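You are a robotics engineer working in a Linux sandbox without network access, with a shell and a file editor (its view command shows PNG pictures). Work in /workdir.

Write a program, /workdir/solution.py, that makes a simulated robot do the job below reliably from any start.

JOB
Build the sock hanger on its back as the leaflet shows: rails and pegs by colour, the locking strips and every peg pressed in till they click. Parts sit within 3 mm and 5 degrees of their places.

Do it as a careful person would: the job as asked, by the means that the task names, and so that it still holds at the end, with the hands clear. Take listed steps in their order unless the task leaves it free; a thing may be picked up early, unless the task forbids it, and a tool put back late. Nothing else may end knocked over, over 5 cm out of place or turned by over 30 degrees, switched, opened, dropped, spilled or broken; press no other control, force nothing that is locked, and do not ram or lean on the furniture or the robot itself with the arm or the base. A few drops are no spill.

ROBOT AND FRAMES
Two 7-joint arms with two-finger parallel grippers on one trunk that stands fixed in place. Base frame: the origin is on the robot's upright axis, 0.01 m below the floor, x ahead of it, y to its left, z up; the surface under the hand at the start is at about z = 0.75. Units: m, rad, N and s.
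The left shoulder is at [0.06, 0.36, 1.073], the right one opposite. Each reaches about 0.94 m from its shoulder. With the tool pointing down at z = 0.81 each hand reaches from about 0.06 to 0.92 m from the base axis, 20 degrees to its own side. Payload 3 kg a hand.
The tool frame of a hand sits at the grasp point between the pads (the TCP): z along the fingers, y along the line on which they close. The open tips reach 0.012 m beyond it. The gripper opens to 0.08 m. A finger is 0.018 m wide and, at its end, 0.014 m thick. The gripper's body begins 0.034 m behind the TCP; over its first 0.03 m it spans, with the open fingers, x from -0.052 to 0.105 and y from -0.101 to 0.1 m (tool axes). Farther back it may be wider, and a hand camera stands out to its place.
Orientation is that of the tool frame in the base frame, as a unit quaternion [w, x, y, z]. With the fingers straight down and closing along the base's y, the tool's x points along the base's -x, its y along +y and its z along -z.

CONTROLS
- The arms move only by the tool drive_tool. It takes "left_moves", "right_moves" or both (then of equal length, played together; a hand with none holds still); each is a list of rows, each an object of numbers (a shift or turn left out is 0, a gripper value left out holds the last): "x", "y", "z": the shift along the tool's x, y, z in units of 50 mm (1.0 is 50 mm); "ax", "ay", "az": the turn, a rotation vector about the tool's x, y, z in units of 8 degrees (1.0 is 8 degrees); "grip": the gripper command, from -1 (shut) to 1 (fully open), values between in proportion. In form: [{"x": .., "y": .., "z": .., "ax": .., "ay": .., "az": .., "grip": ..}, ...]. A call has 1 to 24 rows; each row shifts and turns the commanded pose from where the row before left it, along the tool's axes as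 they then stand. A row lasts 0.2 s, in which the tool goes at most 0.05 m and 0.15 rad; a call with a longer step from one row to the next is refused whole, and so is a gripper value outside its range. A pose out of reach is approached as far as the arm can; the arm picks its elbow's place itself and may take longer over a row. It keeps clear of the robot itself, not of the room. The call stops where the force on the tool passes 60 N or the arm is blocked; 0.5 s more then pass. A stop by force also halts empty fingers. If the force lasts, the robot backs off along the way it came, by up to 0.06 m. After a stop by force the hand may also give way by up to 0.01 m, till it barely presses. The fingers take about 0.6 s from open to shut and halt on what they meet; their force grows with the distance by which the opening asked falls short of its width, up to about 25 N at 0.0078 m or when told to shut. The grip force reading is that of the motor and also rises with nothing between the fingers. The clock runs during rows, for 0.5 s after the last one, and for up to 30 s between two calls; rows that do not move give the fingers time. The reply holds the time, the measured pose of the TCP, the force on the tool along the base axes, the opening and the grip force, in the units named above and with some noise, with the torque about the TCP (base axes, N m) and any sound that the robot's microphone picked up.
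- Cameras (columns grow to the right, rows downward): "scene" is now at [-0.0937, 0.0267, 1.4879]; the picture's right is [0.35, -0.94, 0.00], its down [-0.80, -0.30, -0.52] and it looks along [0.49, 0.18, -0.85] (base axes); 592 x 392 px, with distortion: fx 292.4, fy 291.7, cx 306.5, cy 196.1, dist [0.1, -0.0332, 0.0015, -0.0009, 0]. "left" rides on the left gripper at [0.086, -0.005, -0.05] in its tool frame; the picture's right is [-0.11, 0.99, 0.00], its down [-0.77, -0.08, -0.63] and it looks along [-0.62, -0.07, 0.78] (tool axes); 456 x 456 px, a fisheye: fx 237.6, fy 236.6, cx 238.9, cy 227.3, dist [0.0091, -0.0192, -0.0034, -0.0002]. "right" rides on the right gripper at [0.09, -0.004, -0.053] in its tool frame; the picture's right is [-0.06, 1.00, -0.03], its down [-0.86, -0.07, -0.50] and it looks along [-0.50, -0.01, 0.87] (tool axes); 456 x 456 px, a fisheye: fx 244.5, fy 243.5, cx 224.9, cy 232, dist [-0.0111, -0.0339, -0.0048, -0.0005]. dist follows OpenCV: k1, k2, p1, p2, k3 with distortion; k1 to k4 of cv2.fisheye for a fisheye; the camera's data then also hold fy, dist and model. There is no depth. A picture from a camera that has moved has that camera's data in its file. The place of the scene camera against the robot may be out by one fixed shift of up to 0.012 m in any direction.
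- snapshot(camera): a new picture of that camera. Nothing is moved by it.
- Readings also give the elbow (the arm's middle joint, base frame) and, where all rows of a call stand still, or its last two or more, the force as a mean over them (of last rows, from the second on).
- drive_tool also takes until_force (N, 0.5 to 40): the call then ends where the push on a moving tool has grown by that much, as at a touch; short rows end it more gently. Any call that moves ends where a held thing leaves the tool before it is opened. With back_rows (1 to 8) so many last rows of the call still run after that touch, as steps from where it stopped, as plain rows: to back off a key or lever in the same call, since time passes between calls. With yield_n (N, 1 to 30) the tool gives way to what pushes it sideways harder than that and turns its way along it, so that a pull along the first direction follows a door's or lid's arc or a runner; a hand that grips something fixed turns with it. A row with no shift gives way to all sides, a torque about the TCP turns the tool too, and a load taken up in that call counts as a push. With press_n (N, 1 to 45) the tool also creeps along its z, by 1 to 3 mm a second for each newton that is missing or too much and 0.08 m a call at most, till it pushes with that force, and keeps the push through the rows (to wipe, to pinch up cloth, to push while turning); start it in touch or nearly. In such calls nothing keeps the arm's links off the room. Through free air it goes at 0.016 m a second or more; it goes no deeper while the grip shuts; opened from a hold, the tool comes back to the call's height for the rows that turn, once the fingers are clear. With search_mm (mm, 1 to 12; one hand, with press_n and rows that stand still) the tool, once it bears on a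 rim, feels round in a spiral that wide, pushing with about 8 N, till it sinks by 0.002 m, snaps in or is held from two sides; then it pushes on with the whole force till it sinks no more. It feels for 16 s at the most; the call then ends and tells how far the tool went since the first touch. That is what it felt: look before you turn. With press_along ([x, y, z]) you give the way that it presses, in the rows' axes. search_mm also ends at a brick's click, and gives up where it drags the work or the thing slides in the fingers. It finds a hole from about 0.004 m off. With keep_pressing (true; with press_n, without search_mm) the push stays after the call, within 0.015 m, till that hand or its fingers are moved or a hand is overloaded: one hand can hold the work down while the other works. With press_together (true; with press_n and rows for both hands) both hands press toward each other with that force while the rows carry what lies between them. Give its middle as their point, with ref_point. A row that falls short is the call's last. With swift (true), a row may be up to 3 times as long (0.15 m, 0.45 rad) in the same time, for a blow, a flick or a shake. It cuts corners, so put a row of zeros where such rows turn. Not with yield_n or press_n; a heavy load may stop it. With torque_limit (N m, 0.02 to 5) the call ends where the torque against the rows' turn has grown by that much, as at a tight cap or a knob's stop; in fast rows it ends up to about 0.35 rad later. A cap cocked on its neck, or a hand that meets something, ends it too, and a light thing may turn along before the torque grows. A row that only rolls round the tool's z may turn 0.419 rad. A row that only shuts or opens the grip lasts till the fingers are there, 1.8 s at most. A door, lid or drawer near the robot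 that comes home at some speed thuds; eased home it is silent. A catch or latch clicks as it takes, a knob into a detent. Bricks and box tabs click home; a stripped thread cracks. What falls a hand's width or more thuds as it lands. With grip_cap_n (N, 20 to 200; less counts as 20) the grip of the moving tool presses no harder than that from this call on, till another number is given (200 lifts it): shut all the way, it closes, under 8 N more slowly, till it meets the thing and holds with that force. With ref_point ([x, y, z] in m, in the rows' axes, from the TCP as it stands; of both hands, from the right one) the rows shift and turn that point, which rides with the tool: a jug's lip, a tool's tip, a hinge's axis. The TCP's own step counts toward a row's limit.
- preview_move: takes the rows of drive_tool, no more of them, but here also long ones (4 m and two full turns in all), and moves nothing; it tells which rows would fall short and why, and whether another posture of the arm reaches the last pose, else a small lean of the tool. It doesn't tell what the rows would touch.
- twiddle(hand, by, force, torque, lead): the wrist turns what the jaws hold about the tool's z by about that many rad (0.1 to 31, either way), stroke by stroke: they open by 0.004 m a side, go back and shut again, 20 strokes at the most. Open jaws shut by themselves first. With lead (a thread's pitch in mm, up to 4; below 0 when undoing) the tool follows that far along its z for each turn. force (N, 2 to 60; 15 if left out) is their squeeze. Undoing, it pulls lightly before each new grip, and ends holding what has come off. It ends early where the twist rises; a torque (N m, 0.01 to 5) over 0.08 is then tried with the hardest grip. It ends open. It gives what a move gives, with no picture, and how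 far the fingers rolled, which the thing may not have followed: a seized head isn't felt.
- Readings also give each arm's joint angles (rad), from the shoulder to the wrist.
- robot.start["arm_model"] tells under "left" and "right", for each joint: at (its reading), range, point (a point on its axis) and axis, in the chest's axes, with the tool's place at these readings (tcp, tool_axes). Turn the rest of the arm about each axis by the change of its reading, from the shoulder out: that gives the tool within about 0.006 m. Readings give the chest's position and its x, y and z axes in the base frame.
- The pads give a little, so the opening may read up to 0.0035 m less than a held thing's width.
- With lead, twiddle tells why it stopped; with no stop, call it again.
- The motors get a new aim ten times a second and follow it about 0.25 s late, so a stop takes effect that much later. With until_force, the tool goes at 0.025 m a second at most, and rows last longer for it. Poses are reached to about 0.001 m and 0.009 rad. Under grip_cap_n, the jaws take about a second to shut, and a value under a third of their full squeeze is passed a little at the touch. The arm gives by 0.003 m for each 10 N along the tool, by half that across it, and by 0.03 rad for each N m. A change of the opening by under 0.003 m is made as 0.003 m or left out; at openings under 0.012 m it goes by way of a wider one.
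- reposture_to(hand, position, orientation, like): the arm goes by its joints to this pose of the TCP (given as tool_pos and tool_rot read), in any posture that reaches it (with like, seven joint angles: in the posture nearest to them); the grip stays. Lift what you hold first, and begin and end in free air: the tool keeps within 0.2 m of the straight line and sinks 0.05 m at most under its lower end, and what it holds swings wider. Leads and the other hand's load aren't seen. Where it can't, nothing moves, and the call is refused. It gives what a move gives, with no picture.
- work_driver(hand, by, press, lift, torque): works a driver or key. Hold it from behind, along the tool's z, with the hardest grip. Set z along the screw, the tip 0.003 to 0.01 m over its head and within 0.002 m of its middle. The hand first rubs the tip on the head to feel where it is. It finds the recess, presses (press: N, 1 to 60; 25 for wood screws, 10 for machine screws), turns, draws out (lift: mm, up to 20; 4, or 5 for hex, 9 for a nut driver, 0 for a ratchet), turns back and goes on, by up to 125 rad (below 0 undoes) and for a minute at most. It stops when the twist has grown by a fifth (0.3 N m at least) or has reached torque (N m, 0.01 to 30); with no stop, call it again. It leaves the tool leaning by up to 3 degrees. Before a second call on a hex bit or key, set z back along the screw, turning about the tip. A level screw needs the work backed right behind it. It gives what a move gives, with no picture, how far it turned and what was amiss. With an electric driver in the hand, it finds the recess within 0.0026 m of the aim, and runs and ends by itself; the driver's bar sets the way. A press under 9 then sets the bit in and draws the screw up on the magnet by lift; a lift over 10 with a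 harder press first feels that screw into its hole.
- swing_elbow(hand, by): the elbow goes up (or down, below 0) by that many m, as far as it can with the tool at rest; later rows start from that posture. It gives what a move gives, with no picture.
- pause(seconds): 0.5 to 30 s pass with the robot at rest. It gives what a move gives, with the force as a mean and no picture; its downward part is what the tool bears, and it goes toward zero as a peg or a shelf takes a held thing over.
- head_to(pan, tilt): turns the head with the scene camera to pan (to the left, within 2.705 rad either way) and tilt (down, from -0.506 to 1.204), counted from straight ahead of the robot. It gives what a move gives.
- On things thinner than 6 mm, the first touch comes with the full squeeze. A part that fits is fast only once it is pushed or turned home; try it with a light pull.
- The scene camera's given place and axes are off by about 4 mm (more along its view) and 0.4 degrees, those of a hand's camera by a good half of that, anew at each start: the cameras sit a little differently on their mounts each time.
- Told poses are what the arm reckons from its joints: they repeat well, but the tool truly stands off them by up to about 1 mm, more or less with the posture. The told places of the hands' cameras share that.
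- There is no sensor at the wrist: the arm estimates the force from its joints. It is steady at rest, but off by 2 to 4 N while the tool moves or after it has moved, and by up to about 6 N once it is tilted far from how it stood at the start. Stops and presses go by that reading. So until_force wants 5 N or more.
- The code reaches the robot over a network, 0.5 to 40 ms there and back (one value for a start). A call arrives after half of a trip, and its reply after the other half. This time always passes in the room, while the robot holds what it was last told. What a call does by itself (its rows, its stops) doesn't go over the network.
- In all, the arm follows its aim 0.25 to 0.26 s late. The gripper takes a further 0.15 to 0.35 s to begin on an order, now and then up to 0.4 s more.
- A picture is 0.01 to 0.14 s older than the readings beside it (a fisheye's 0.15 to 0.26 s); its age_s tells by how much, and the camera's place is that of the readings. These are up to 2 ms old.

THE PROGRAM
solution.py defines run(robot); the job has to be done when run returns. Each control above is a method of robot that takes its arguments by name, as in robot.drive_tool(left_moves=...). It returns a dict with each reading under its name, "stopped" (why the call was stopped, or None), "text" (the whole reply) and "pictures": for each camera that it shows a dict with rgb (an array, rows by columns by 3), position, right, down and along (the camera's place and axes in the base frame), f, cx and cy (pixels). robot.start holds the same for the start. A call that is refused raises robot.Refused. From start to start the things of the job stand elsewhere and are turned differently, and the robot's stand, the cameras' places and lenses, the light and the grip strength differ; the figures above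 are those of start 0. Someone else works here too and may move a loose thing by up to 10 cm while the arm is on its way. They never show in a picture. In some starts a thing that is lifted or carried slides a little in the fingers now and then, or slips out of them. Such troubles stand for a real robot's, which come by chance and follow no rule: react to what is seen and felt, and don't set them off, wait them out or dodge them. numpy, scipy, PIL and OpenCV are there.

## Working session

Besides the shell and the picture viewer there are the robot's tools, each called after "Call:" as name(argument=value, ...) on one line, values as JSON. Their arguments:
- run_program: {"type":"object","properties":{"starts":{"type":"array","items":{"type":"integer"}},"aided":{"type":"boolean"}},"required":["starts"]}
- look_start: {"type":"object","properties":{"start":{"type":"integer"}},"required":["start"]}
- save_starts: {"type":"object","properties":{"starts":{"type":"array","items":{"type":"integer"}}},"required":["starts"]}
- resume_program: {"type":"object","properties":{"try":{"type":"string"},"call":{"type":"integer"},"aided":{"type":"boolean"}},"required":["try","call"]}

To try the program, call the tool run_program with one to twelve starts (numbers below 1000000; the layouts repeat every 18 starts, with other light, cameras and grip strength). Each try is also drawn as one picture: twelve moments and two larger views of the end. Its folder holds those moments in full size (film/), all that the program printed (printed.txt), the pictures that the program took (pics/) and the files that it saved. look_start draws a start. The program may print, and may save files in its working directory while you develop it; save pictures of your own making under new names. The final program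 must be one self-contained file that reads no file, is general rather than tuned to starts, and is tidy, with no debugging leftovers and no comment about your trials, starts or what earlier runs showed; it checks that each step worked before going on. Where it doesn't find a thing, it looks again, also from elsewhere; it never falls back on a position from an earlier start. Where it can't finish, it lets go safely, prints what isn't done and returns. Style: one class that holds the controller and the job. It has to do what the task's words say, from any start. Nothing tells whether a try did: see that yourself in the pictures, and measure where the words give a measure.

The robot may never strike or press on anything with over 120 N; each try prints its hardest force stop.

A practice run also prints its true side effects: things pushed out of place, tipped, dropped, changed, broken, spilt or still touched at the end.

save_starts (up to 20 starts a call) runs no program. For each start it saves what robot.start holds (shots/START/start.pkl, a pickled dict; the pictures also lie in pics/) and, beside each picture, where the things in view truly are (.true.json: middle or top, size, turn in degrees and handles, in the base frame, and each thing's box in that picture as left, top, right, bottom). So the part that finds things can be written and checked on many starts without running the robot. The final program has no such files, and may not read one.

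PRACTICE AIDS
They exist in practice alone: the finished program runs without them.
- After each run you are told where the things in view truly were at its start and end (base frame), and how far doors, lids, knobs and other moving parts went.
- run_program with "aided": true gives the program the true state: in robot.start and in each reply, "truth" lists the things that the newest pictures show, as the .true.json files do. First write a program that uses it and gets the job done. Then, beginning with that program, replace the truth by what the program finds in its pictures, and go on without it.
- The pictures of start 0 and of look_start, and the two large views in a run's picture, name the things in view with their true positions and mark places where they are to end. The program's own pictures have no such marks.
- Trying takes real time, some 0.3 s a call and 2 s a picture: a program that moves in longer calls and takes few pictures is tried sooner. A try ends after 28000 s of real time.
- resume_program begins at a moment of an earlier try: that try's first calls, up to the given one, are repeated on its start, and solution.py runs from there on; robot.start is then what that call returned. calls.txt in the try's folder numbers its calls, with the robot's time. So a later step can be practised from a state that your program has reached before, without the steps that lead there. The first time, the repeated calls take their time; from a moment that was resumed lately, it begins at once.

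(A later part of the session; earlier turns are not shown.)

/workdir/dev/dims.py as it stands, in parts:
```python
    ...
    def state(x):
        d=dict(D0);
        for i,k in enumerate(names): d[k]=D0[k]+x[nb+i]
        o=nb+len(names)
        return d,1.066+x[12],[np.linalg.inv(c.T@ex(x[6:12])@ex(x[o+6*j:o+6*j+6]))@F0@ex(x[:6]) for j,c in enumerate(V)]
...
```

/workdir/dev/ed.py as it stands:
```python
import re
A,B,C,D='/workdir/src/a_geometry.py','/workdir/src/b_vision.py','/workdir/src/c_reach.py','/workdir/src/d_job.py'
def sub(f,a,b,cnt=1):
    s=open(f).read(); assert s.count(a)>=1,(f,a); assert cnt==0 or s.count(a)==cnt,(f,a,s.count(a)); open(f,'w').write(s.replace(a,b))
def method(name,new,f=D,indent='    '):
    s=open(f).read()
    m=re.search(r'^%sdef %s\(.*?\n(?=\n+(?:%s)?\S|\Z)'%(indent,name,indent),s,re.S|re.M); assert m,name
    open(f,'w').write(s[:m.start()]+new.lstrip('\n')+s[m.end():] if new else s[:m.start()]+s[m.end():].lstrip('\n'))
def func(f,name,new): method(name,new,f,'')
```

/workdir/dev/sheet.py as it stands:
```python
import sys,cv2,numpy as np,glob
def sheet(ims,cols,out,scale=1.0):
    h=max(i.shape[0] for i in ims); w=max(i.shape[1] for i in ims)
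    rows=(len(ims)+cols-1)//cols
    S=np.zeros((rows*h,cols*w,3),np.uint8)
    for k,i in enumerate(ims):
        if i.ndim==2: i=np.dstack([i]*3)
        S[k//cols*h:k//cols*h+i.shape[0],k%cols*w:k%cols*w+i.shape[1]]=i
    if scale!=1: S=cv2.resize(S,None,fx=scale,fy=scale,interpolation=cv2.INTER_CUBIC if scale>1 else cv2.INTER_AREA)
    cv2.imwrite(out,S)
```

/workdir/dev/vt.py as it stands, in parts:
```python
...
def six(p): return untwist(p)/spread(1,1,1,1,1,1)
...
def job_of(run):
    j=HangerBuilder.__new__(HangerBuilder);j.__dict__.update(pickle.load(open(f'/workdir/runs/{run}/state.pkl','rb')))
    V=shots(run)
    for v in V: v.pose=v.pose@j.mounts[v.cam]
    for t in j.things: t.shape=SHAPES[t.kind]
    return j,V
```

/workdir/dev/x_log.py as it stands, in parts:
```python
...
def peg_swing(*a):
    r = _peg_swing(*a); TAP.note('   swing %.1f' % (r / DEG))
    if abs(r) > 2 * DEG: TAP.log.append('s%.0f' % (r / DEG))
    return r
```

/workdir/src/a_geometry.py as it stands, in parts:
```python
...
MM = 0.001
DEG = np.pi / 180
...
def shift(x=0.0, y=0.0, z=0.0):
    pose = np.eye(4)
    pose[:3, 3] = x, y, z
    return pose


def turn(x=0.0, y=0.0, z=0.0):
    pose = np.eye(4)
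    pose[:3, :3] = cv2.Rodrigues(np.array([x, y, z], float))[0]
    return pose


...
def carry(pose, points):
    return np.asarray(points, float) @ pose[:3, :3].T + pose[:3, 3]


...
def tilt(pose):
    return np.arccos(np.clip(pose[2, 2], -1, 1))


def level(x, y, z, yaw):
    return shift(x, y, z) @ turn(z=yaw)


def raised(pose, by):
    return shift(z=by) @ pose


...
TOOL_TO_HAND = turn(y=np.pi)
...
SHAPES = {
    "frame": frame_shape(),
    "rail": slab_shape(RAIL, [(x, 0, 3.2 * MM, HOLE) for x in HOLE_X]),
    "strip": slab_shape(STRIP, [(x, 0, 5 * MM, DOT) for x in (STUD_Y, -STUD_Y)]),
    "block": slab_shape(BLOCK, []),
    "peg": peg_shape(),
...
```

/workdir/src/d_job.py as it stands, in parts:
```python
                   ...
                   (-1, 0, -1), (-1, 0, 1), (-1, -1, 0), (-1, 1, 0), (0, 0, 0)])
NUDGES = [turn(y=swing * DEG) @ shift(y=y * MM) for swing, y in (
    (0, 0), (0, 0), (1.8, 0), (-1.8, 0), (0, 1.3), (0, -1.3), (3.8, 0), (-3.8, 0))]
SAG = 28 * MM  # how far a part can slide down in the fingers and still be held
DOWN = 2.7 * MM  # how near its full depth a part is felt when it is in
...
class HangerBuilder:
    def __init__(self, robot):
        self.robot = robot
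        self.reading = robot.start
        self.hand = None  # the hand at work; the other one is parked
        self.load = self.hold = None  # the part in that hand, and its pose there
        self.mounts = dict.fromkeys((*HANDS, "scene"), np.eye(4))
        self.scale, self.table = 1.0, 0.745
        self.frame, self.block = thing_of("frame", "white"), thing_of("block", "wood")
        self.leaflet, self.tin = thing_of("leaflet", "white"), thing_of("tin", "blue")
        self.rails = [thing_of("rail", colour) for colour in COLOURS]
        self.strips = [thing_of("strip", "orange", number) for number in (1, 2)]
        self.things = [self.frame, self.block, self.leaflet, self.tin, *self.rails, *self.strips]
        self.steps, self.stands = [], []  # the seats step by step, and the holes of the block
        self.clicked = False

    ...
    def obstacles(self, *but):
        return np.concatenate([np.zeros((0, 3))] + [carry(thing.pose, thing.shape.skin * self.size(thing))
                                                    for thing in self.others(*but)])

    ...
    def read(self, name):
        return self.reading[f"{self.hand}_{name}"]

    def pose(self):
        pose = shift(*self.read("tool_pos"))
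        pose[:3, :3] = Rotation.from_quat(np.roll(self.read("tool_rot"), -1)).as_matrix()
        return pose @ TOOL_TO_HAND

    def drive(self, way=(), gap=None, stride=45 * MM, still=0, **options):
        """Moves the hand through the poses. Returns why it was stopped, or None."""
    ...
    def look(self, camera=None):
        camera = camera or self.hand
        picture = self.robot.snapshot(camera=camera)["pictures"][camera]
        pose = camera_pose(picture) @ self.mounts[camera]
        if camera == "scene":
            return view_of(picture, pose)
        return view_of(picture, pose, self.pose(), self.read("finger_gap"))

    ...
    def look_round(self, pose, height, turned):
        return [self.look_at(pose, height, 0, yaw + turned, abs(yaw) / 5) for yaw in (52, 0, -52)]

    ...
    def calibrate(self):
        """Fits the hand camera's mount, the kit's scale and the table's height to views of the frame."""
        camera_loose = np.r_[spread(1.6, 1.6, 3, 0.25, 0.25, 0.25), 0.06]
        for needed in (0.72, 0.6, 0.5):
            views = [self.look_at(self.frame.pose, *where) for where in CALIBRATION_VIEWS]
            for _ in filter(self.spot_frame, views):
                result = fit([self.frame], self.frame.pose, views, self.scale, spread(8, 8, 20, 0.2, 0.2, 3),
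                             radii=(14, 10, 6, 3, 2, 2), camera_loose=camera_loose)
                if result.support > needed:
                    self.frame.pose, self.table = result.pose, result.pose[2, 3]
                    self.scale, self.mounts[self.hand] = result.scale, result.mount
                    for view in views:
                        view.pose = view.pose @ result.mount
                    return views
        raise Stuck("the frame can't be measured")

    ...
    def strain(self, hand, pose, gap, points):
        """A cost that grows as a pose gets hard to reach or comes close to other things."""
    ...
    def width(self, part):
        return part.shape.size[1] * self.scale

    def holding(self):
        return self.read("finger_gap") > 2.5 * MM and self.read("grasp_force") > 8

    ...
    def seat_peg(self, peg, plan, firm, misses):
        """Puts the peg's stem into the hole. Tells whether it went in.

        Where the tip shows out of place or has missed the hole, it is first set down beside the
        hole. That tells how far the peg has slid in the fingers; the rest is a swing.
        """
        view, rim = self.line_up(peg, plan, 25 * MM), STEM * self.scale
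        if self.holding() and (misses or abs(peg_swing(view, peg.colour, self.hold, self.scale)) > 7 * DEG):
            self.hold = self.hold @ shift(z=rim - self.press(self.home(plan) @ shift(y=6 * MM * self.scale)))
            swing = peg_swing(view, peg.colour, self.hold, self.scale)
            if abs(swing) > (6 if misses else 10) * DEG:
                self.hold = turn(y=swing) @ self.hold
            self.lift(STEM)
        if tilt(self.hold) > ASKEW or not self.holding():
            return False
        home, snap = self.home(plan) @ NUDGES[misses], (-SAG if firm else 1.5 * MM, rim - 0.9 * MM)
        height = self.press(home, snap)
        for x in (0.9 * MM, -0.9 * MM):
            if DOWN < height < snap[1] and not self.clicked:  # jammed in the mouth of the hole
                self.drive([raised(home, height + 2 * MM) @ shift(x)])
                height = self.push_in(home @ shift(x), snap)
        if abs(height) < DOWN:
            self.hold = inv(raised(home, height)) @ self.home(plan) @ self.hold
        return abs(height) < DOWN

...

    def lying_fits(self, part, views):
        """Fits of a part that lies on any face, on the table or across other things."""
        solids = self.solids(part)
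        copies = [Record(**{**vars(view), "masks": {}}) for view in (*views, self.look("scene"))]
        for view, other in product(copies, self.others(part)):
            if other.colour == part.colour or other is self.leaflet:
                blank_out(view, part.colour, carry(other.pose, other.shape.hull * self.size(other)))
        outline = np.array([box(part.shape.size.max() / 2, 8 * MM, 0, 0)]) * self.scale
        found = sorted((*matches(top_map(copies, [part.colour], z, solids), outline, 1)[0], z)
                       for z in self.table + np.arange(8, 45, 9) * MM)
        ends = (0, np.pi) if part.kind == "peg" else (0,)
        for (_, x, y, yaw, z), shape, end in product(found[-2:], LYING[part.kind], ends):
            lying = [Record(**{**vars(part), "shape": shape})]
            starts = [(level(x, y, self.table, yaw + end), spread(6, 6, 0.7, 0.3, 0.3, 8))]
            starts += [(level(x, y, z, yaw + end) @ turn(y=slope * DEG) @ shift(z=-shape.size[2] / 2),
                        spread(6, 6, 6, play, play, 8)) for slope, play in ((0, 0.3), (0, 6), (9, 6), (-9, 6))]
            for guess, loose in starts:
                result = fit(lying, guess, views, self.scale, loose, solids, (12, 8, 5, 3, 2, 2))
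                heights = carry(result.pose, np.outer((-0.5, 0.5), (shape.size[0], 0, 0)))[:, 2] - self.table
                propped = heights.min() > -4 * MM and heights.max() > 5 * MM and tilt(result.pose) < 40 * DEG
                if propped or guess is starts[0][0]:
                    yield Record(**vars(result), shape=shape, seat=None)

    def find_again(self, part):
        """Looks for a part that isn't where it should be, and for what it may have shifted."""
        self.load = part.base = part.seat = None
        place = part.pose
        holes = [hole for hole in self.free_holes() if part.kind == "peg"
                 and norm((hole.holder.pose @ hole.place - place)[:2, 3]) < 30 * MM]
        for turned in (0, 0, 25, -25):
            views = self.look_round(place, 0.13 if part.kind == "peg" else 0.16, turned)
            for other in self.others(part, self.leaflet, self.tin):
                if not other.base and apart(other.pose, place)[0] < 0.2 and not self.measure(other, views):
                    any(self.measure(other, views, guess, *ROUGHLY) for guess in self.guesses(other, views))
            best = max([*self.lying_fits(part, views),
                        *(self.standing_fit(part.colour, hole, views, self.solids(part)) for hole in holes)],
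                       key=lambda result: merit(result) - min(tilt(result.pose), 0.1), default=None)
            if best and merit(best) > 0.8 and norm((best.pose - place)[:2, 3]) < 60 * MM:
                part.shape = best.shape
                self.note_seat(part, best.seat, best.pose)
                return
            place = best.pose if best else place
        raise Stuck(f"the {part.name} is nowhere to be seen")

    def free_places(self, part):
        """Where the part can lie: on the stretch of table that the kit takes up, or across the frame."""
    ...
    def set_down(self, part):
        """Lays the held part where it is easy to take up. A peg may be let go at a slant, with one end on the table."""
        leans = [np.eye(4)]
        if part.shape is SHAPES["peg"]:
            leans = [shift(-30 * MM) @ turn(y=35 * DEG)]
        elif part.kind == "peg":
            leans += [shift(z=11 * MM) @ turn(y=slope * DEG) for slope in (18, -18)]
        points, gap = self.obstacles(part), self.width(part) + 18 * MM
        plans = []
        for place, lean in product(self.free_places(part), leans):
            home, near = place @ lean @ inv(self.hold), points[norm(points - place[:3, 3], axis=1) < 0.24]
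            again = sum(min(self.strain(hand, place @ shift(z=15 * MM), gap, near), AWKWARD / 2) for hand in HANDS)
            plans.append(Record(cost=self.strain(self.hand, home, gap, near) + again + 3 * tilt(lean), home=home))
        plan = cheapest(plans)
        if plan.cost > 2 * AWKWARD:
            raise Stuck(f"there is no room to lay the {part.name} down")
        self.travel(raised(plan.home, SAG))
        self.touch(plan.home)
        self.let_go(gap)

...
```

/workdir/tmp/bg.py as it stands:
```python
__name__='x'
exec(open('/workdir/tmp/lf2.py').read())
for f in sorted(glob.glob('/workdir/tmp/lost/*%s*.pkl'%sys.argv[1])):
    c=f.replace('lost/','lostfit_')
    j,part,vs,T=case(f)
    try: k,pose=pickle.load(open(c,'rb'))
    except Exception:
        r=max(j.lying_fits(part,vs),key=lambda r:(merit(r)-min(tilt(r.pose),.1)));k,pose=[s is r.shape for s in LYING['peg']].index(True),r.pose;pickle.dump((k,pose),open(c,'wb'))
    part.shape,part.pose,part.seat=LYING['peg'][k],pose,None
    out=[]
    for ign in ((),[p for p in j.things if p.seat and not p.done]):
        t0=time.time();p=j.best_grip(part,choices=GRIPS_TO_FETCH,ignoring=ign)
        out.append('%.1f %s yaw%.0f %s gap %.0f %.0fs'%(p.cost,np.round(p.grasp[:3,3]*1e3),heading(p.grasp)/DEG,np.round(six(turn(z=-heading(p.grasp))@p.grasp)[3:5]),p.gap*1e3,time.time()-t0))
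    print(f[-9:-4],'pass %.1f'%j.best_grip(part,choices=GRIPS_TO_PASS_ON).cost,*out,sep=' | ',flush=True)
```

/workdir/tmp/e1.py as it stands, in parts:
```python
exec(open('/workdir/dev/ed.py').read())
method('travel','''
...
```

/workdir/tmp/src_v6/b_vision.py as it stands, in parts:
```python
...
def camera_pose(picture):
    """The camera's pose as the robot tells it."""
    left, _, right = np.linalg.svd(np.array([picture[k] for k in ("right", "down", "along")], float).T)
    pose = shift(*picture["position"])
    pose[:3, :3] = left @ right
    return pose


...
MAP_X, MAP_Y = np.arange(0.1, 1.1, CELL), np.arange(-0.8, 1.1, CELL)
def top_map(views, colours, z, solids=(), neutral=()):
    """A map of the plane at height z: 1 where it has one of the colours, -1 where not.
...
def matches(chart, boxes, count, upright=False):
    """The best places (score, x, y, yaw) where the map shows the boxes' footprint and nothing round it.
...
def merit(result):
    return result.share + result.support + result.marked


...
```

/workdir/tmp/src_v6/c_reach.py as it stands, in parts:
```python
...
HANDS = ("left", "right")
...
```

```bash
cd /workdir && cat > tmp/sd.py <<'E'
exec(open('/workdir/dev/vt.py').read())
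for run in sys.argv[1:]:
    j=HangerBuilder.__new__(HangerBuilder);j.__dict__.update(pickle.load(open(f'/workdir/runs/{run}/state.pkl','rb')))
    for t in j.things: t.shape=SHAPES[t.kind]
    part=[t for t in j.things if t.kind=='peg'][-1]
    P=j.free_places(part); print(run,len(P),'places')
    points,gap=j.obstacles(part),j.width(part)+18*MM
    for hand in HANDS:
      for yaw in (0,np.pi):
        hold=inv(level(0,0,46*MM,yaw)); o=[]
        for ang in (35,-35,25,-25):
            c=[]
            for place in P:
                home=place@shift(-30*MM*np.sign(ang))@turn(y=ang*DEG)@inv(hold);near=points[norm(points-place[:3,3],axis=1)<.24]
                c.append(j.strain(hand,home,gap,near))
            o.append('%d: %.1f'%(ang,min(c,default=99)))
        print(' ',hand,int(yaw/DEG),*o,sep='  ')
E
python3 tmp/sd.py 033_start89 033_start90 033_start86
```

```text
033_start89 450 places
   left  0  35: 0.0  -35: 1.9  25: 0.0  -25: 0.0
   left  180  35: 1.9  -35: 0.0  25: 0.0  -25: 0.0
   right  0  35: 0.0  -35: 1.9  25: 0.0  -25: 0.0
   right  180  35: 1.9  -35: 0.0  25: 0.0  -25: 0.0
033_start90 432 places
   left  0  35: 0.0  -35: 1.9  25: 0.0  -25: 0.0
   left  180  35: 1.9  -35: 0.0  25: 0.0  -25: 0.0
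   right  0  35: 0.0  -35: 1.9  25: 0.0  -25: 0.0
   right  180  35: 1.9  -35: 0.0  25: 0.0  -25: 0.0
033_start86 492 places
   left  0  35: 0.0  -35: 1.9  25: 0.0  -25: 0.0
   left  180  35: 1.9  -35: 0.0  25: 0.0  -25: 0.0
   right  0  35: 0.0  -35: 1.9  25: 0.0  -25: 0.0
   right  180  35: 1.9  -35: 0.0  25: 0.0  -25: 0.0
```

```bash
cd /workdir && cat > tmp/e2.py <<'E'
exec(open('/workdir/dev/ed.py').read())
sub(D,"""        self.scale, self.table = 1.0, 0.745
""","""        self.scale, self.table = 1.0, 0.745
        self.height_errors = {}  # by how much each calibrated arm reckons its hand too high
""")
sub(D,"""        return pose @ TOOL_TO_HAND

    def drive""","""        return raised(pose @ TOOL_TO_HAND, -self.height_errors.get(self.hand, 0))

    def drive""")
sub(D,"pose = camera_pose(picture) @ self.mounts[camera]","pose = raised(camera_pose(picture) @ self.mounts[camera], -self.height_errors.get(camera, 0))")
sub(D,"""                    self.frame.pose, self.table = result.pose, result.pose[2, 3]
                    self.scale, self.mounts[self.hand] = result.scale, result.mount
                    for view in views:
                        view.pose = view.pose @ result.mount
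""","""                    self.table = self.table if self.height_errors else result.pose[2, 3]
                    self.height_errors[self.hand] = error = result.pose[2, 3] - self.table
                    self.frame.pose = raised(result.pose, -error)
                    self.scale, self.mounts[self.hand] = result.scale, result.mount
                    for view in views:
                        view.pose = raised(view.pose @ result.mount, -error)
""")
sub(D,"""NUDGES = [turn(y=swing * DEG) @ shift(y=y * MM) for swing, y in (
    (0, 0), (0, 0), (1.8, 0), (-1.8, 0), (0, 1.3), (0, -1.3), (3.8, 0), (-3.8, 0))]
""","""NUDGES = [shift(x * MM / 2, y * MM) @ turn(y=-x / 92)  # half shift, half swing: they move a peg's tip by x and y mm
          for x, y in ((0, 0), (0, 0), (1.6, 0), (-1.6, 0), (3.2, 0), (-3.2, 0), (0, 1.4), (0, -1.4),
                       (2, 1.4), (-2, -1.4), (2, -1.4), (-2, 1.4), (4.8, 0), (-4.8, 0))]
""")
sub(D,"""        if self.holding() and (misses or abs(peg_swing(view, peg.colour, self.hold, self.scale)) > 7 * DEG):""",
"""        if self.holding() and (misses % 3 == 1 or abs(peg_swing(view, peg.colour, self.hold, self.scale)) > 7 * DEG):""")
sub(D,"""            leans = [shift(-30 * MM) @ turn(y=35 * DEG)]
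""","""            leans = [shift(-30 * MM * way) @ turn(y=35 * DEG * way) for way in (1, -1)]
""")
sub(D,'''    def lying_fits(self, part, views):
        """Fits of a part that lies on any face, on the table or across other things."""''','''    def lying_fits(self, part, views, within):
        """Fits of a part that lies on any face, on the table or across other things, near where it was lost."""''')
sub(D,"""        found = sorted((*matches(top_map(copies, [part.colour], z, solids), outline, 1)[0], z)
""","""        near = np.hypot(MAP_X[:, None] - part.pose[0, 3], MAP_Y - part.pose[1, 3]) < within + outline.max()
        found = sorted((*matches(top_map(copies, [part.colour], z, solids) * near, outline, 1)[0], z)
""")
sub(D,"""        for turned in (0, 0, 25, -25):
            views = self.look_round(place,""","""        for turned, within in ((0, 0.15), (0, 0.15), (25, 0.3), (-25, 0.3), (0, 0.5), (25, 0.5)):
            views = self.look_round(place,""")
sub(D,"self.lying_fits(part, views),","self.lying_fits(part, views, within),")
E
python3 tmp/e2.py; sed -i 's/lying_fits(part,vs)/lying_fits(part,vs,.5)/' tmp/lf2.py tmp/bg.py; grep -n "at 78 N" runs/033_start90/trace.txt | head -1 | cut -c1-60;  python3 dev/tr.py 033_start90 445 10 | cut -c1-170
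```

```text
1139:457 drive l 2  t 849.9 [0.3842, 0.2958, 0.8044] yaw 14.
445 l 6 381.9 295.7 847.8 y 14.1 L-0.2 0.1 F [0.6 1.4 -0.2] g12.9 29.2  | [1.8 0.2 0.] t0/0.3
446 l 2 uf7 382.0 296.0 819.2 y 14.1 L-0.2 0.0 F [-0.5 2.3 0.0] g12.9 29.5 STOP  | [1.7 -0.5 -0.4] t0/0.2
447 l 2 382.2 295.7 819.0 y 14.0 L0.1 0.1 F [2.5 1.2 3.6] g12.9 28.8  | [2.1 0.2 -0.2] t1/0.3
448 l 2 382.3 296.1 818.7 y 14.0 L-0.3 0.0 F [3.1 0.7 8.6] g12.9 29.1  | [2. -0.5 0.1] t1/0.3
449 l 2 382.6 296.5 818.1 y 14.0 L-0.2 -0.1 F [4.1 2.5 15.6] g12.9 29.4  | [1.5 0.1 -0.3] t0/0.2
450 l 2 383.0 296.3 817.8 y 14.4 L0.1 0.1 F [4.0 2.7 20.6] g12.9 29.0  | [1.8 -0.2 0.] t0/0.3
451 l 2 382.3 295.6 817.8 y 14.4 L0.2 -0.1 F [5.1 4.8 27.0] g12.9 29.0  | [1.2 0.3 0.] t1/0.3
452 l 2 376.6 296.4 808.5 y 13.9 L0.1 1.0 F [-0.4 1.7 12.4] g12.9 33.4  | [0.3 0.3 2.3] t0/1.1
453 l 2 378.8 296.4 808.0 y 13.9 L0.2 0.4 F [-7.6 1.0 22.0] g12.9 33.6  | [0.6 0.2 2.8] t0/0.6
454 l 2 380.1 296.1 808.1 y 14.3 L-0.2 0.6 F [-13.2 1.1 31.0] g12.9 34.0  | [0.8 -0.2 2.7] t1/0.7
```

```bash
cd /workdir && python3 dev/tr.py 033_start90 455 24 | cut -c1-170; python3 dev/tr.py 033_start90 "== pink peg" 1 | cut -c1-150; grep -n "^==\|^-- take" runs/033_start90/trace.txt | sed -n 18,48p | tr -s ' ' | cut -c1-130
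```

```text
455 l 2 382.7 296.8 807.5 y 14.1 L-0.1 -0.1 F [-10.7 2.4 34.4] g12.9 33.2  | [1.7 0.3 3.3] t5/0.1
456 l 2 383.2 296.2 807.1 y 14.3 L0.2 -0.1 F [-8.0 4.5 42.5] g12.9 33.5  | [2. -0.3 3.7] t5/0.3
457 l 2 384.2 295.8 804.4 y 14.0 L0.2 -0.5 F [-4.7 2.6 9.8] g12.9 33.4 STOP stopped in row 2 (left hand): limit at 78 N  | [-0. -0.2 6.4] t1/0.5
458 l 2 383.0 295.9 804.6 y 14.3 L-0.0 -0.3 F [0.2 1.3 10.2] g12.9 33.7  | [-0.2 -0.1 6.2] t1/0.3
459 l 2 382.9 295.9 804.6 y 14.1 L-0.0 -0.2 F [1.7 1.3 19.8] g12.9 33.3  | [-0.3 -0.1 6.2] t1/0.2
460 l 2 382.8 296.0 804.6 y 13.9 L-0.1 0.0 F [3.2 0.0 25.3] g12.9 33.7  | [-0.4 0. 6.2] t1/0.1
461 l 2 382.6 295.9 804.5 y 14.4 L-0.0 -0.2 F [6.8 0.6 29.1] g12.9 33.4  | [0.4 -0.3 6.3] t1/0.2
462 l 2 382.4 295.8 804.3 y 14.4 L0.1 -0.1 F [8.1 0.4 38.0] g12.9 33.7  | [0.2 -0.3 6.5] t1/0.2
463 l 2 382.2 295.8 804.2 y 13.9 L0.1 -0.1 F [6.8 1.1 44.9] g12.9 33.3  | [-0. -0.2 6.6] t1/0.2
464 l 2 382.0 295.7 804.2 y 13.8 L0.1 0.1 F [8.7 1.2 53.0] g12.9 33.6  | [-0.3 -0.3 6.6] t1/0.3
465 l 4 381.7 295.4 804.7 y 13.8 L0.1 0.1 F [-0.6 1.5 4.4] g12.9 32.8  | [-0.4 0.5 6.1] t1/0.3
 pushed yellow peg 4 -7.0 False first touch [0.6 -0.4 8.]
466 l 3 382.0 295.7 820.6 y 13.8 L0.0 0.3 F [-0.7 0.1 -1.4] g12.9 34.3  | [-0.3 -0.3 6.2] t1/0.4
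467 snapshot left #88 out
 fit white frame 13 v 1 at [446.2 274. 749.4] 14.6 d [1.45 0.2 -0.23 -0.12 -0.08 0.52] sup 0.73 share 0.86 n 409
468 l 7 375.4 320.5 861.5 y 15.1 L0.2 -0.0 F [0.8 0.8 -1.1] g12.9 34.0  | [-0.9 -0.3 6.3] t0/0.3
469 snapshot left #89 line yellow peg 4
 fit yellow peg 1 v 1 at [375.1 320.9 813.8] -165.3 d [-0.01 -0.22 0.01 -0.05 -0. -0.27] sup 0.11 share 0.55 n 96
 fit white frame 13 v 1 at [445.2 273.2 748.8] 14.6 d [-1.21 -0.49 -0.77 -0.13 -0.12 -0.06] sup 0.87 share 0.92 n 507
 fit yellow rail 1 v 1 at [433.8 309.2 758.4] 14.4 d [-0.75 0.19 -0. -0. -0. -0.11] sup 0.92 share 0.89 n 81
 hold changed [-0.01 -0.22 0.01 -0.05 -0. -0.27]
470 l 6 379.6 300.8 848.3 y 14.3 L-0.2 0.4 F [-2.1 0.6 -1.4] g12.9 33.8  | [-0.6 0.1 6.5] t1/0.5
471 l 2 uf7 379.2 301.1 814.1 y 14.7 L-0.1 0.0 F [-1.0 2.4 1.0] g12.9 33.7 STOP  | [0. 0.2 6.7] t0/0.1
472 l 2 379.1 301.6 814.2 y 14.7 L-0.2 -0.1 F [-1.6 0.2 5.6] g12.9 33.5  | [-0.2 -0.3 5.6] t0/0.1
473 l 2 379.6 301.6 814.1 y 14.7 L0.0 0.3 F [-2.3 2.0 14.8] g12.9 33.6  | [-0.7 -0.1 5.7] t1/0.4
474 l 1 379.1 302.7 813.9 y 14.7 L0.0 0.3 F [0.5 1.1 0.1] g12.9 33.6  | [-0.2 -0.1 6.9] t1/0.4
 pushed yellow peg 4 2.9 False first touch [0. -0.5 2.9]
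 swing -0.5
475 l 2 379.5 302.5 822.6 y 14.7 L-0.1 0.4 F [-1.4 1.2 -0.9] g12.9 33.9  | [0.2 -0.4 -0.4] t1/0.4
476 l 6 380.4 295.2 842.1 y 14.7 L0.0 0.3 F [-1.6 0.2 -0.2] g12.9 33.1  | [0.2 0.3 0.1] t1/0.4
477 l 2 uf7 381.3 295.1 811.8 y 14.7 L0.0 0.2 F [-1.1 1.5 -1.5] g12.9 34.0 STOP  | [0.1 0.2 -0.6] t1/0.3
478 l 2 380.3 295.9 809.5 y 14.7 L-0.1 0.1 F [0.2 1.2 -0.5] g12.9 33.3  | [0.1 -0. -0.3] t1/0.2
== pink peg 3
-- take pink peg 3 left 1.35 [0. 0. 48.15 0. 0. 180.] gap 30.8 to yellow rail 0.052000000000000005 0
271 l 8 398.9 -49.8 855.1 y -79.1 L0.6 -0.1 F [-0.5 0.8 -0.5] g31.7 0.2 
620:== blue peg 11
621:-- take blue peg 11 left 1.60 [ 0. 0. 55.6 0. 0. 180. ] gap 30.8 to blue rail 0.052000000000000005 0
697:== pink peg 3
698:-- take pink peg 3 left 1.35 [ 0. 0. 48.15 0. 0. 180. ] gap 30.8 to yellow rail 0.052000000000000005 0
738:== green peg 7
739:-- take green peg 7 left 1.73 [ 0. 0. 48.15 0. 0. 0. ] gap 23.8 to pink rail 0.052000000000000005 0
785:== yellow peg 8
786:-- take yellow peg 8 left 1.43 [ 0. 0. 48.15 0. 0. 0. ] gap 30.8 to green rail 0.0 0
832:== green peg 10
833:-- take green peg 10 right 1.14 [ 0. 0. 48.65 0. 4. 0. ] gap 30.8 to pink rail -0.052000000000000005 0
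876:== green peg 12
877:-- take green peg 12 right 1.66 [ 0. 0. 55.6 0. 0. 0. ] gap 30.8 to wood block 0.0 -0.025
914:-- take blue peg 11 right 2.87 [-16. 0. 14.66 0. 0. 0. ] gap 30.8 to None
1046:== pink peg 3
1047:-- take pink peg 3 left 1.47 [ 0. 0. 48.15 0. 0. 180. ] gap 30.8 to wood block 0.055 0.075
1089:== yellow peg 4
1090:-- take yellow peg 4 left 1.11 [ 0. 0. 48.15 0. 0. 180. ] gap 30.8 to yellow rail -0.052000000000000005 0
1202:-- take yellow peg 4 left 1.58 [ 0. 0. 55.6 0. 0. 180. ] gap 30.8 to yellow rail 0.052000000000000005 0
1283:== yellow peg 8
1284:-- take yellow peg 8 left 1.59 [ 0. 0. 55.6 0. 0. 0. ] gap 30.8 to yellow rail 0.052000000000000005 0
1378:== yellow peg 9
1379:-- take yellow peg 9 left 1.60 [ 0. 0. 55.6 0. 0. 180. ] gap 30.8 to yellow rail -0.052000000000000005 0
1459:== green peg 10
1460:-- take green peg 10 left 0.86 [ 0. 0. 48.15 0. 0. 0. ] gap 30.8 to green rail -0.052000000000000005 0
1512:== green peg 7
1513:-- take green peg 7 left 1.37 [ 0. 0. 48.15 0. 0. 0. ] gap 30.8 to green rail 0.052000000000000005 0
1592:== green peg 12
1593:-- take green peg 12 left 1.93 [ 0. 0. 55.6 0. 0. 0. ] gap 23.8 to green rail 0.052000000000000005 0
1675:== pink peg 5
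1676:-- take pink peg 5 left 1.58 [ 0. 0. 55.6 0. 0. 180. ] gap 30.8 to pink rail 0.052000000000000005 0
1714:== pink peg 3
```

```bash
cd /workdir && grep -c "height_errors" src/d_job.py && grep -n "within)" src/d_job.py && cat > tmp/l91.py <<'E'
exec(open('/workdir/dev/vt.py').read())
j,V=job_of('033_start91'); part=next(t for t in j.things if t.name=='pink peg 10'); j.look=lambda c:V[107]
R=sorted(j.lying_fits(part,V[104:107],.15),key=lambda r:-(merit(r)-min(tilt(r.pose),.1)))
for r in R[:2]: print(merit(r),six(r.pose))
for n in NUDGES[2:6]: print(carry(n,(0,0,-.046))*1e3)
E
python3 tmp/l91.py; sh dev/mk.sh dev/x_log.py
```

```text
5
672:    def lying_fits(self, part, views, within):
707:            best = max([*self.lying_fits(part, views, within),
1.4458741204774717 [ 595.25 -204.36  770.64    3.23   17.19  170.18]
1.4418650030423117 [ 595.23 -204.33  770.49    3.8    16.72  170.22]
[  1.6    0.   -45.99]
[ -1.6    0.   -45.99]
[  3.2    0.   -45.97]
[ -3.2    0.   -45.97]
1755 solution.py
```

Call:
run_program(starts=[89,92,93,94,95,96], aided=true)

```text
start 89: the program ran to its end; ended at 871 s after 535 calls; force stops 0; side effects: none; picture: runs/035_start89/film.png
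truly, at the start (base frame, m): hanger frame middle [0.508, -0.003, 0.756], turned -93.0 degrees; blue rail middle [0.368, 0.108, 0.749], turned -10.0 degrees; yellow rail middle [0.513, 0.476, 0.749], turned -138.0 degrees; green rail middle [0.578, 0.203, 0.749], turned -75.0 degrees; pink rail middle [0.659, -0.034, 0.749], turned 5.0 degrees; blue swivel peg middle [0.449, -0.295, 0.785], turned -104.0 degrees; blue swivel peg middle [0.43, -0.249, 0.785], turned -14.0 degrees; blue swivel peg middle [0.481, -0.228, 0.785], turned -113.0 degrees; yellow swivel peg middle [0.5, -0.274, 0.785], turned -47.0 degrees; yellow swivel peg middle [0.55, -0.253, 0.785], turned 2.0 degrees; yellow swivel peg middle [0.469, -0.341, 0.785], turned -153.0 degrees; green swivel peg middle [0.519, -0.32, 0.785], turned 124.0 degrees; green swivel peg middle [0.531, -0.207, 0.785], turned -102.0 degrees; green swivel peg middle [0.57, -0.299, 0.785], turned 43.0 degrees; pink swivel peg middle [0.589, -0.345, 0.785], turned -105.0 degrees; pink swivel peg middle [0.488, -0.387, 0.785], turned -114.0 degrees
truly, at the end (base frame, m): hanger frame middle [0.511, -0.006, 0.756], turned -93.0 degrees; blue rail middle [0.518, 0.102, 0.757], turned 87.0 degrees; yellow rail middle [0.514, 0.03, 0.757], turned -93.0 degrees; green rail middle [0.509, -0.041, 0.757], turned -93.0 degrees; pink rail middle [0.505, -0.113, 0.757], turned 87.0 degrees; blue swivel peg middle [0.57, 0.098, 0.79], turned -94.0 degrees; blue swivel peg middle [0.518, 0.102, 0.79], turned 86.0 degrees; blue swivel peg middle [0.467, 0.105, 0.79], turned -94.0 degrees; yellow swivel peg middle [0.462, 0.033, 0.791], turned 86.0 degrees; yellow swivel peg middle [0.514, 0.03, 0.79], turned 87.0 degrees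; yellow swivel peg middle [0.565, 0.026, 0.79], turned -95.0 degrees; green swivel peg middle [0.457, -0.038, 0.79], turned 86.0 degrees; green swivel peg middle [0.509, -0.041, 0.79], turned -94.0 degrees; green swivel peg middle [0.56, -0.045, 0.79], turned 86.0 degrees; pink swivel peg middle [0.557, -0.116, 0.79], turned -94.0 degrees; pink swivel peg middle [0.506, -0.113, 0.79], turned -95.0 degrees
The sock hanger is built.
s0.993 G36  gRlw. yRl. bRl. pRl<OUT@113>(SHORT@113)(LOST@113)(face 0 t0 z23)l. oSl(h -0 -3 p0)w! oSl(h 0 -5 p0)w.P! bPl..! bPl.! bPl! | yPl{slid@292 3 -0 t1}.! yPls-2! yPr! | gPrs-2.{slid@395 1 5 t1}! gPr! gPr! | pPr.! pPrs-2.s-3! pPr! | tilts

start 92: the program ran to its end; ended at 1031 s after 627 calls; force stops 1, the hardest at 60 N; side effects: none; picture: runs/035_start92/film.png
truly, at the start (base frame, m): hanger frame middle [0.671, 0.154, 0.753], turned 88.0 degrees; blue rail middle [0.62, 0.418, 0.747], turned 109.0 degrees; yellow rail middle [0.831, 0.146, 0.747], turned 2.0 degrees; green rail middle [0.594, 0.489, 0.747], turned -84.0 degrees; pink rail middle [0.504, 0.189, 0.747], turned -166.0 degrees; blue swivel peg middle [0.566, -0.205, 0.783], turned -54.0 degrees; blue swivel peg middle [0.536, -0.245, 0.783], turned 131.0 degrees; blue swivel peg middle [0.641, -0.197, 0.783], turned -123.0 degrees; yellow swivel peg middle [0.491, -0.213, 0.783], turned -73.0 degrees; yellow swivel peg middle [0.521, -0.172, 0.783], turned -57.0 degrees; yellow swivel peg middle [0.596, -0.164, 0.783], turned 164.0 degrees; green swivel peg middle [0.551, -0.131, 0.783], turned 67.0 degrees; green swivel peg middle [0.581, -0.09, 0.783], turned -88.0 degrees; green swivel peg middle [0.625, -0.123, 0.783], turned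 30.0 degrees; pink swivel peg middle [0.67, -0.156, 0.783], turned 117.0 degrees; pink swivel peg middle [0.611, -0.237, 0.783], turned -11.0 degrees
truly, at the end (base frame, m): hanger frame middle [0.656, 0.153, 0.753], turned 88.0 degrees; blue rail middle [0.651, 0.043, 0.755], turned 88.0 degrees; yellow rail middle [0.654, 0.116, 0.755], turned 88.0 degrees; green rail middle [0.657, 0.189, 0.755], turned -92.0 degrees; pink rail middle [0.659, 0.261, 0.755], turned -92.0 degrees; blue swivel peg middle [0.703, 0.041, 0.789], turned -92.0 degrees; blue swivel peg middle [0.651, 0.043, 0.788], turned -92.0 degrees; blue swivel peg middle [0.598, 0.045, 0.789], turned -92.0 degrees; yellow swivel peg middle [0.707, 0.114, 0.788], turned -92.0 degrees; yellow swivel peg middle [0.654, 0.116, 0.788], turned -92.0 degrees; yellow swivel peg middle [0.602, 0.118, 0.788], turned -92.0 degrees; green swivel peg middle [0.604, 0.191, 0.788], turned 88.0 degrees; green swivel peg middle [0.656, 0.189, 0.788], turned -93.0 degrees; green swivel peg middle [0.709, 0.187, 0.789], turned 87.0 degrees; pink swivel peg middle [0.607, 0.263, 0.789], turned 87.0 degrees; pink swivel peg middle [0.659, 0.261, 0.788], turned -93.0 degrees
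The sock hanger is built.
s1.009 G23 (SHORT@8)(search wood block@22)(search white leaflet@50)(search blue rail@52)(search yellow rail@52)(search green rail@52)(search pink rail@54)(search orange strip 1@54)(search orange strip 2@54) gR(LOST@56)(face 0 t0 z-0)?l. bRl. pRl. yRl. oSl(h 0 -2 p-0).P! oSl.P! bPl! bPls-2.! bPr! | yPrs-2{slid@300 0 7 t1}.(SHORT@312)s-7f8.5s5^9.3@332f-0.3s4^9.1@351s4.l! yPl! yPls4{slid@426 2 7 t1}.(SHORT@442)s-9f9.2s2^6.8@470^6.7@473! | gPl! gPl! gPl! | pPls-4! pPl! pPl! | tilts

start 93: the program ran to its end; ended at 723 s after 454 calls; force stops 0; side effects: none; picture: runs/035_start93/film.png
truly, at the start (base frame, m): hanger frame middle [0.477, 0.004, 0.754], turned 88.0 degrees; blue rail middle [0.501, 0.206, 0.747], turned -81.0 degrees; yellow rail middle [0.436, 0.292, 0.747], turned -95.0 degrees; green rail middle [0.48, 0.38, 0.747], turned -102.0 degrees; pink rail middle [0.625, -0.015, 0.747], turned -7.0 degrees; blue swivel peg middle [0.566, -0.378, 0.781], turned 137.0 degrees; blue swivel peg middle [0.491, -0.247, 0.781], turned 106.0 degrees; blue swivel peg middle [0.609, -0.323, 0.781], turned -129.0 degrees; yellow swivel peg middle [0.499, -0.294, 0.781], turned -44.0 degrees; yellow swivel peg middle [0.601, -0.277, 0.781], turned -82.0 degrees; yellow swivel peg middle [0.55, -0.285, 0.781], turned 77.0 degrees; green swivel peg middle [0.558, -0.332, 0.781], turned -81.0 degrees; green swivel peg middle [0.617, -0.369, 0.781], turned 107.0 degrees; green swivel peg middle [0.542, -0.239, 0.781], turned 61.0 degrees; pink swivel peg middle [0.594, -0.23, 0.781], turned 71.0 degrees; pink swivel peg middle [0.507, -0.34, 0.781], turned -132.0 degrees
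truly, at the end (base frame, m): hanger frame middle [0.465, 0.002, 0.754], turned 88.0 degrees; blue rail middle [0.461, -0.099, 0.755], turned -92.0 degrees; yellow rail middle [0.463, -0.032, 0.755], turned -92.0 degrees; green rail middle [0.465, 0.036, 0.755], turned -92.0 degrees; pink rail middle [0.468, 0.104, 0.755], turned 88.0 degrees; blue swivel peg middle [0.412, -0.098, 0.787], turned 88.0 degrees; blue swivel peg middle [0.461, -0.099, 0.786], turned 89.0 degrees; blue swivel peg middle [0.51, -0.101, 0.786], turned -92.0 degrees; yellow swivel peg middle [0.414, -0.031, 0.786], turned -92.0 degrees; yellow swivel peg middle [0.463, -0.032, 0.786], turned -92.0 degrees; yellow swivel peg middle [0.512, -0.034, 0.786], turned 88.0 degrees; green swivel peg middle [0.417, 0.038, 0.787], turned -92.0 degrees; green swivel peg middle [0.465, 0.036, 0.786], turned 88.0 degrees; green swivel peg middle [0.514, 0.034, 0.786], turned 87.0 degrees; pink swivel peg middle [0.517, 0.102, 0.787], turned 87.0 degrees; pink swivel peg middle [0.469, 0.104, 0.786], turned -93.0 degrees
The sock hanger is built.
s0.940 G23  yRl. gRl. bRl. pRl. oSl! oSl! bPr! bPrs-2! bPr! | yPr! yPr.! yPr! | gPr.s3.! gPrs-3.! gPrs-2! | pPr..! pPrs-2.! pPr! |(SHORT@452) tilts

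start 94: the program ran to its end; ended at 178 s after 70 calls; force stops 0; side effects: none; picture: runs/035_start94/film.png
truly, at the start (base frame, m): hanger frame middle [0.512, -0.148, 0.747], turned -109.0 degrees; blue rail middle [0.538, 0.12, 0.74], turned -113.0 degrees; yellow rail middle [0.663, 0.331, 0.74], turned -74.0 degrees; green rail middle [0.646, -0.01, 0.74], turned 75.0 degrees; pink rail middle [0.55, 0.195, 0.74], turned 66.0 degrees; blue swivel peg middle [0.474, -0.432, 0.775], turned -124.0 degrees; blue swivel peg middle [0.483, -0.361, 0.775], turned -28.0 degrees; blue swivel peg middle [0.465, -0.503, 0.775], turned -1.0 degrees; yellow swivel peg middle [0.514, -0.405, 0.775], turned 140.0 degrees; yellow swivel peg middle [0.365, -0.444, 0.775], turned 111.0 degrees; yellow swivel peg middle [0.435, -0.46, 0.775], turned 14.0 degrees; green swivel peg middle [0.444, -0.389, 0.775], turned -114.0 degrees; green swivel peg middle [0.544, -0.448, 0.775], turned 139.0 degrees; green swivel peg middle [0.404, -0.416, 0.775], turned 12.0 degrees; pink swivel peg middle [0.425, -0.531, 0.775], turned -73.0 degrees; pink swivel peg middle [0.505, -0.476, 0.775], turned 121.0 degrees
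truly, at the end (base frame, m): hanger frame middle [0.512, -0.148, 0.747], turned -109.0 degrees; blue rail middle [0.538, 0.12, 0.74], turned -113.0 degrees; yellow rail middle [0.663, 0.331, 0.74], turned -74.0 degrees; green rail middle [0.646, -0.01, 0.74], turned 75.0 degrees; pink rail middle [0.55, 0.195, 0.74], turned 66.0 degrees; blue swivel peg middle [0.474, -0.432, 0.775], turned -124.0 degrees; blue swivel peg middle [0.483, -0.361, 0.775], turned -28.0 degrees; blue swivel peg middle [0.465, -0.503, 0.775], turned -1.0 degrees; yellow swivel peg middle [0.514, -0.405, 0.775], turned 140.0 degrees; yellow swivel peg middle [0.365, -0.444, 0.775], turned 111.0 degrees; yellow swivel peg middle [0.435, -0.46, 0.775], turned 14.0 degrees; green swivel peg middle [0.444, -0.389, 0.775], turned -114.0 degrees; green swivel peg middle [0.544, -0.448, 0.775], turned 139.0 degrees; green swivel peg middle [0.404, -0.416, 0.775], turned 12.0 degrees; pink swivel peg middle [0.425, -0.531, 0.775], turned -73.0 degrees; pink swivel peg middle [0.505, -0.476, 0.775], turned 121.0 degrees
Stopped: the green rail is nowhere to be seen. Not put in: blue rail, yellow rail, green rail, pink rail, orange strip, orange strip, blue peg, blue peg, blue peg, yellow peg, yellow peg, yellow peg, green peg, green peg, green peg, pink peg, pink peg, pink peg.
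s0.963 G0 (SHORT@59)(SHORT@61) tilts

start 95: the program ran to its end; ended at 876 s after 491 calls; force stops 0; side effects: none; picture: runs/035_start95/film.png
truly, at the start (base frame, m): hanger frame middle [0.538, 0.103, 0.763], turned -98.0 degrees; blue rail middle [0.477, 0.45, 0.756], turned -105.0 degrees; yellow rail middle [0.402, 0.266, 0.756], turned -4.0 degrees; green rail middle [0.747, 0.138, 0.756], turned 2.0 degrees; pink rail middle [0.591, 0.315, 0.756], turned -103.0 degrees; blue swivel peg middle [0.597, -0.19, 0.792], turned -88.0 degrees; blue swivel peg middle [0.647, -0.294, 0.792], turned -150.0 degrees; blue swivel peg middle [0.542, -0.187, 0.792], turned 43.0 degrees; yellow swivel peg middle [0.536, -0.288, 0.792], turned 99.0 degrees; yellow swivel peg middle [0.539, -0.237, 0.792], turned -48.0 degrees; yellow swivel peg middle [0.591, -0.291, 0.792], turned 95.0 degrees; green swivel peg middle [0.594, -0.24, 0.792], turned 11.0 degrees; green swivel peg middle [0.652, -0.193, 0.792], turned 2.0 degrees; green swivel peg middle [0.544, -0.137, 0.792], turned 39.0 degrees; pink swivel peg middle [0.655, -0.143, 0.792], turned -18.0 degrees; pink swivel peg middle [0.6, -0.14, 0.792], turned -5.0 degrees
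truly, at the end (base frame, m): hanger frame middle [0.53, 0.104, 0.763], turned -96.0 degrees; blue rail middle [0.542, 0.213, 0.764], turned -96.0 degrees; yellow rail middle [0.534, 0.14, 0.764], turned 84.0 degrees; green rail middle [0.526, 0.068, 0.764], turned -96.0 degrees; pink rail middle [0.518, -0.004, 0.764], turned -96.0 degrees; blue swivel peg middle [0.49, 0.219, 0.798], turned -97.0 degrees; blue swivel peg middle [0.542, 0.213, 0.798], turned -97.0 degrees; blue swivel peg middle [0.594, 0.207, 0.798], turned 83.0 degrees; yellow swivel peg middle [0.586, 0.134, 0.799], turned 83.0 degrees; yellow swivel peg middle [0.534, 0.14, 0.798], turned -97.0 degrees; yellow swivel peg middle [0.482, 0.146, 0.799], turned 82.0 degrees; green swivel peg middle [0.474, 0.074, 0.798], turned -96.0 degrees; green swivel peg middle [0.526, 0.068, 0.798], turned -96.0 degrees; green swivel peg middle [0.578, 0.062, 0.798], turned 83.0 degrees; pink swivel peg middle [0.466, 0.002, 0.798], turned -96.0 degrees; pink swivel peg middle [0.518, -0.004, 0.798], turned -97.0 degrees
The sock hanger is built.
s1.003 G38  yRl. bRl. pRl. gRlww(h 1 2 p-3){slid@124 1 3 t5}ww(h 2 2 p-4).(LOST@140)(face 1 t0 z22)lH. oSl! oSl! bPl! bPr.! bPr! | yPr.! yPr! yPr! | gPr! gPr! gPr! | pPr.s3.! pPr! pPr! |(SHORT@489) tilts

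start 96: the program ran to its end; ended at 869 s after 514 calls; force stops 0; side effects: none; picture: runs/035_start96/film.png
truly, at the start (base frame, m): hanger frame middle [0.491, 0.119, 0.764], turned -84.0 degrees; blue rail middle [0.514, 0.431, 0.757], turned -90.0 degrees; yellow rail middle [0.653, 0.047, 0.757], turned -12.0 degrees; green rail middle [0.61, 0.541, 0.757], turned -65.0 degrees; pink rail middle [0.338, 0.134, 0.757], turned 2.0 degrees; blue swivel peg middle [0.504, -0.199, 0.794], turned 37.0 degrees; blue swivel peg middle [0.392, -0.157, 0.794], turned -97.0 degrees; blue swivel peg middle [0.479, -0.082, 0.794], turned -67.0 degrees; yellow swivel peg middle [0.582, -0.201, 0.794], turned -44.0 degrees; yellow swivel peg middle [0.548, -0.161, 0.794], turned 31.0 degrees; yellow swivel peg middle [0.46, -0.237, 0.794], turned -146.0 degrees; green swivel peg middle [0.426, -0.197, 0.794], turned 16.0 degrees; green swivel peg middle [0.495, -0.276, 0.794], turned 124.0 degrees; green swivel peg middle [0.538, -0.239, 0.794], turned -97.0 degrees; pink swivel peg middle [0.513, -0.122, 0.794], turned -64.0 degrees; pink swivel peg middle [0.436, -0.12, 0.794], turned 112.0 degrees
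truly, at the end (base frame, m): hanger frame middle [0.495, 0.114, 0.764], turned -83.0 degrees; blue rail middle [0.482, 0.226, 0.765], turned -83.0 degrees; yellow rail middle [0.491, 0.151, 0.765], turned 97.0 degrees; green rail middle [0.499, 0.077, 0.765], turned -83.0 degrees; pink rail middle [0.508, 0.002, 0.765], turned 96.0 degrees; blue swivel peg middle [0.428, 0.22, 0.8], turned 96.0 degrees; blue swivel peg middle [0.482, 0.226, 0.801], turned -84.0 degrees; blue swivel peg middle [0.536, 0.233, 0.8], turned -84.0 degrees; yellow swivel peg middle [0.545, 0.157, 0.8], turned 97.0 degrees; yellow swivel peg middle [0.491, 0.151, 0.8], turned 97.0 degrees; yellow swivel peg middle [0.437, 0.145, 0.8], turned -83.0 degrees; green swivel peg middle [0.445, 0.07, 0.8], turned 96.0 degrees; green swivel peg middle [0.499, 0.077, 0.8], turned -84.0 degrees; green swivel peg middle [0.553, 0.083, 0.8], turned -84.0 degrees; pink swivel peg middle [0.562, 0.008, 0.801], turned -83.0 degrees; pink swivel peg middle [0.508, 0.002, 0.8], turned 97.0 degrees
The sock hanger is built.
s1.042 G23  gRl. yRl. bRlww(h 1 1 p-4)ww(h 1 -0 p-4). pRl. oSl! oS(LOST@157)(face 0 t0 z0)?l! bPl.! bPl.! bPl! | yPl..! yPl.! yPl! | gPl..! gPl! gPl! | pPl..! pPl.! pPl! |/0.3: sh0.43 tilts
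```

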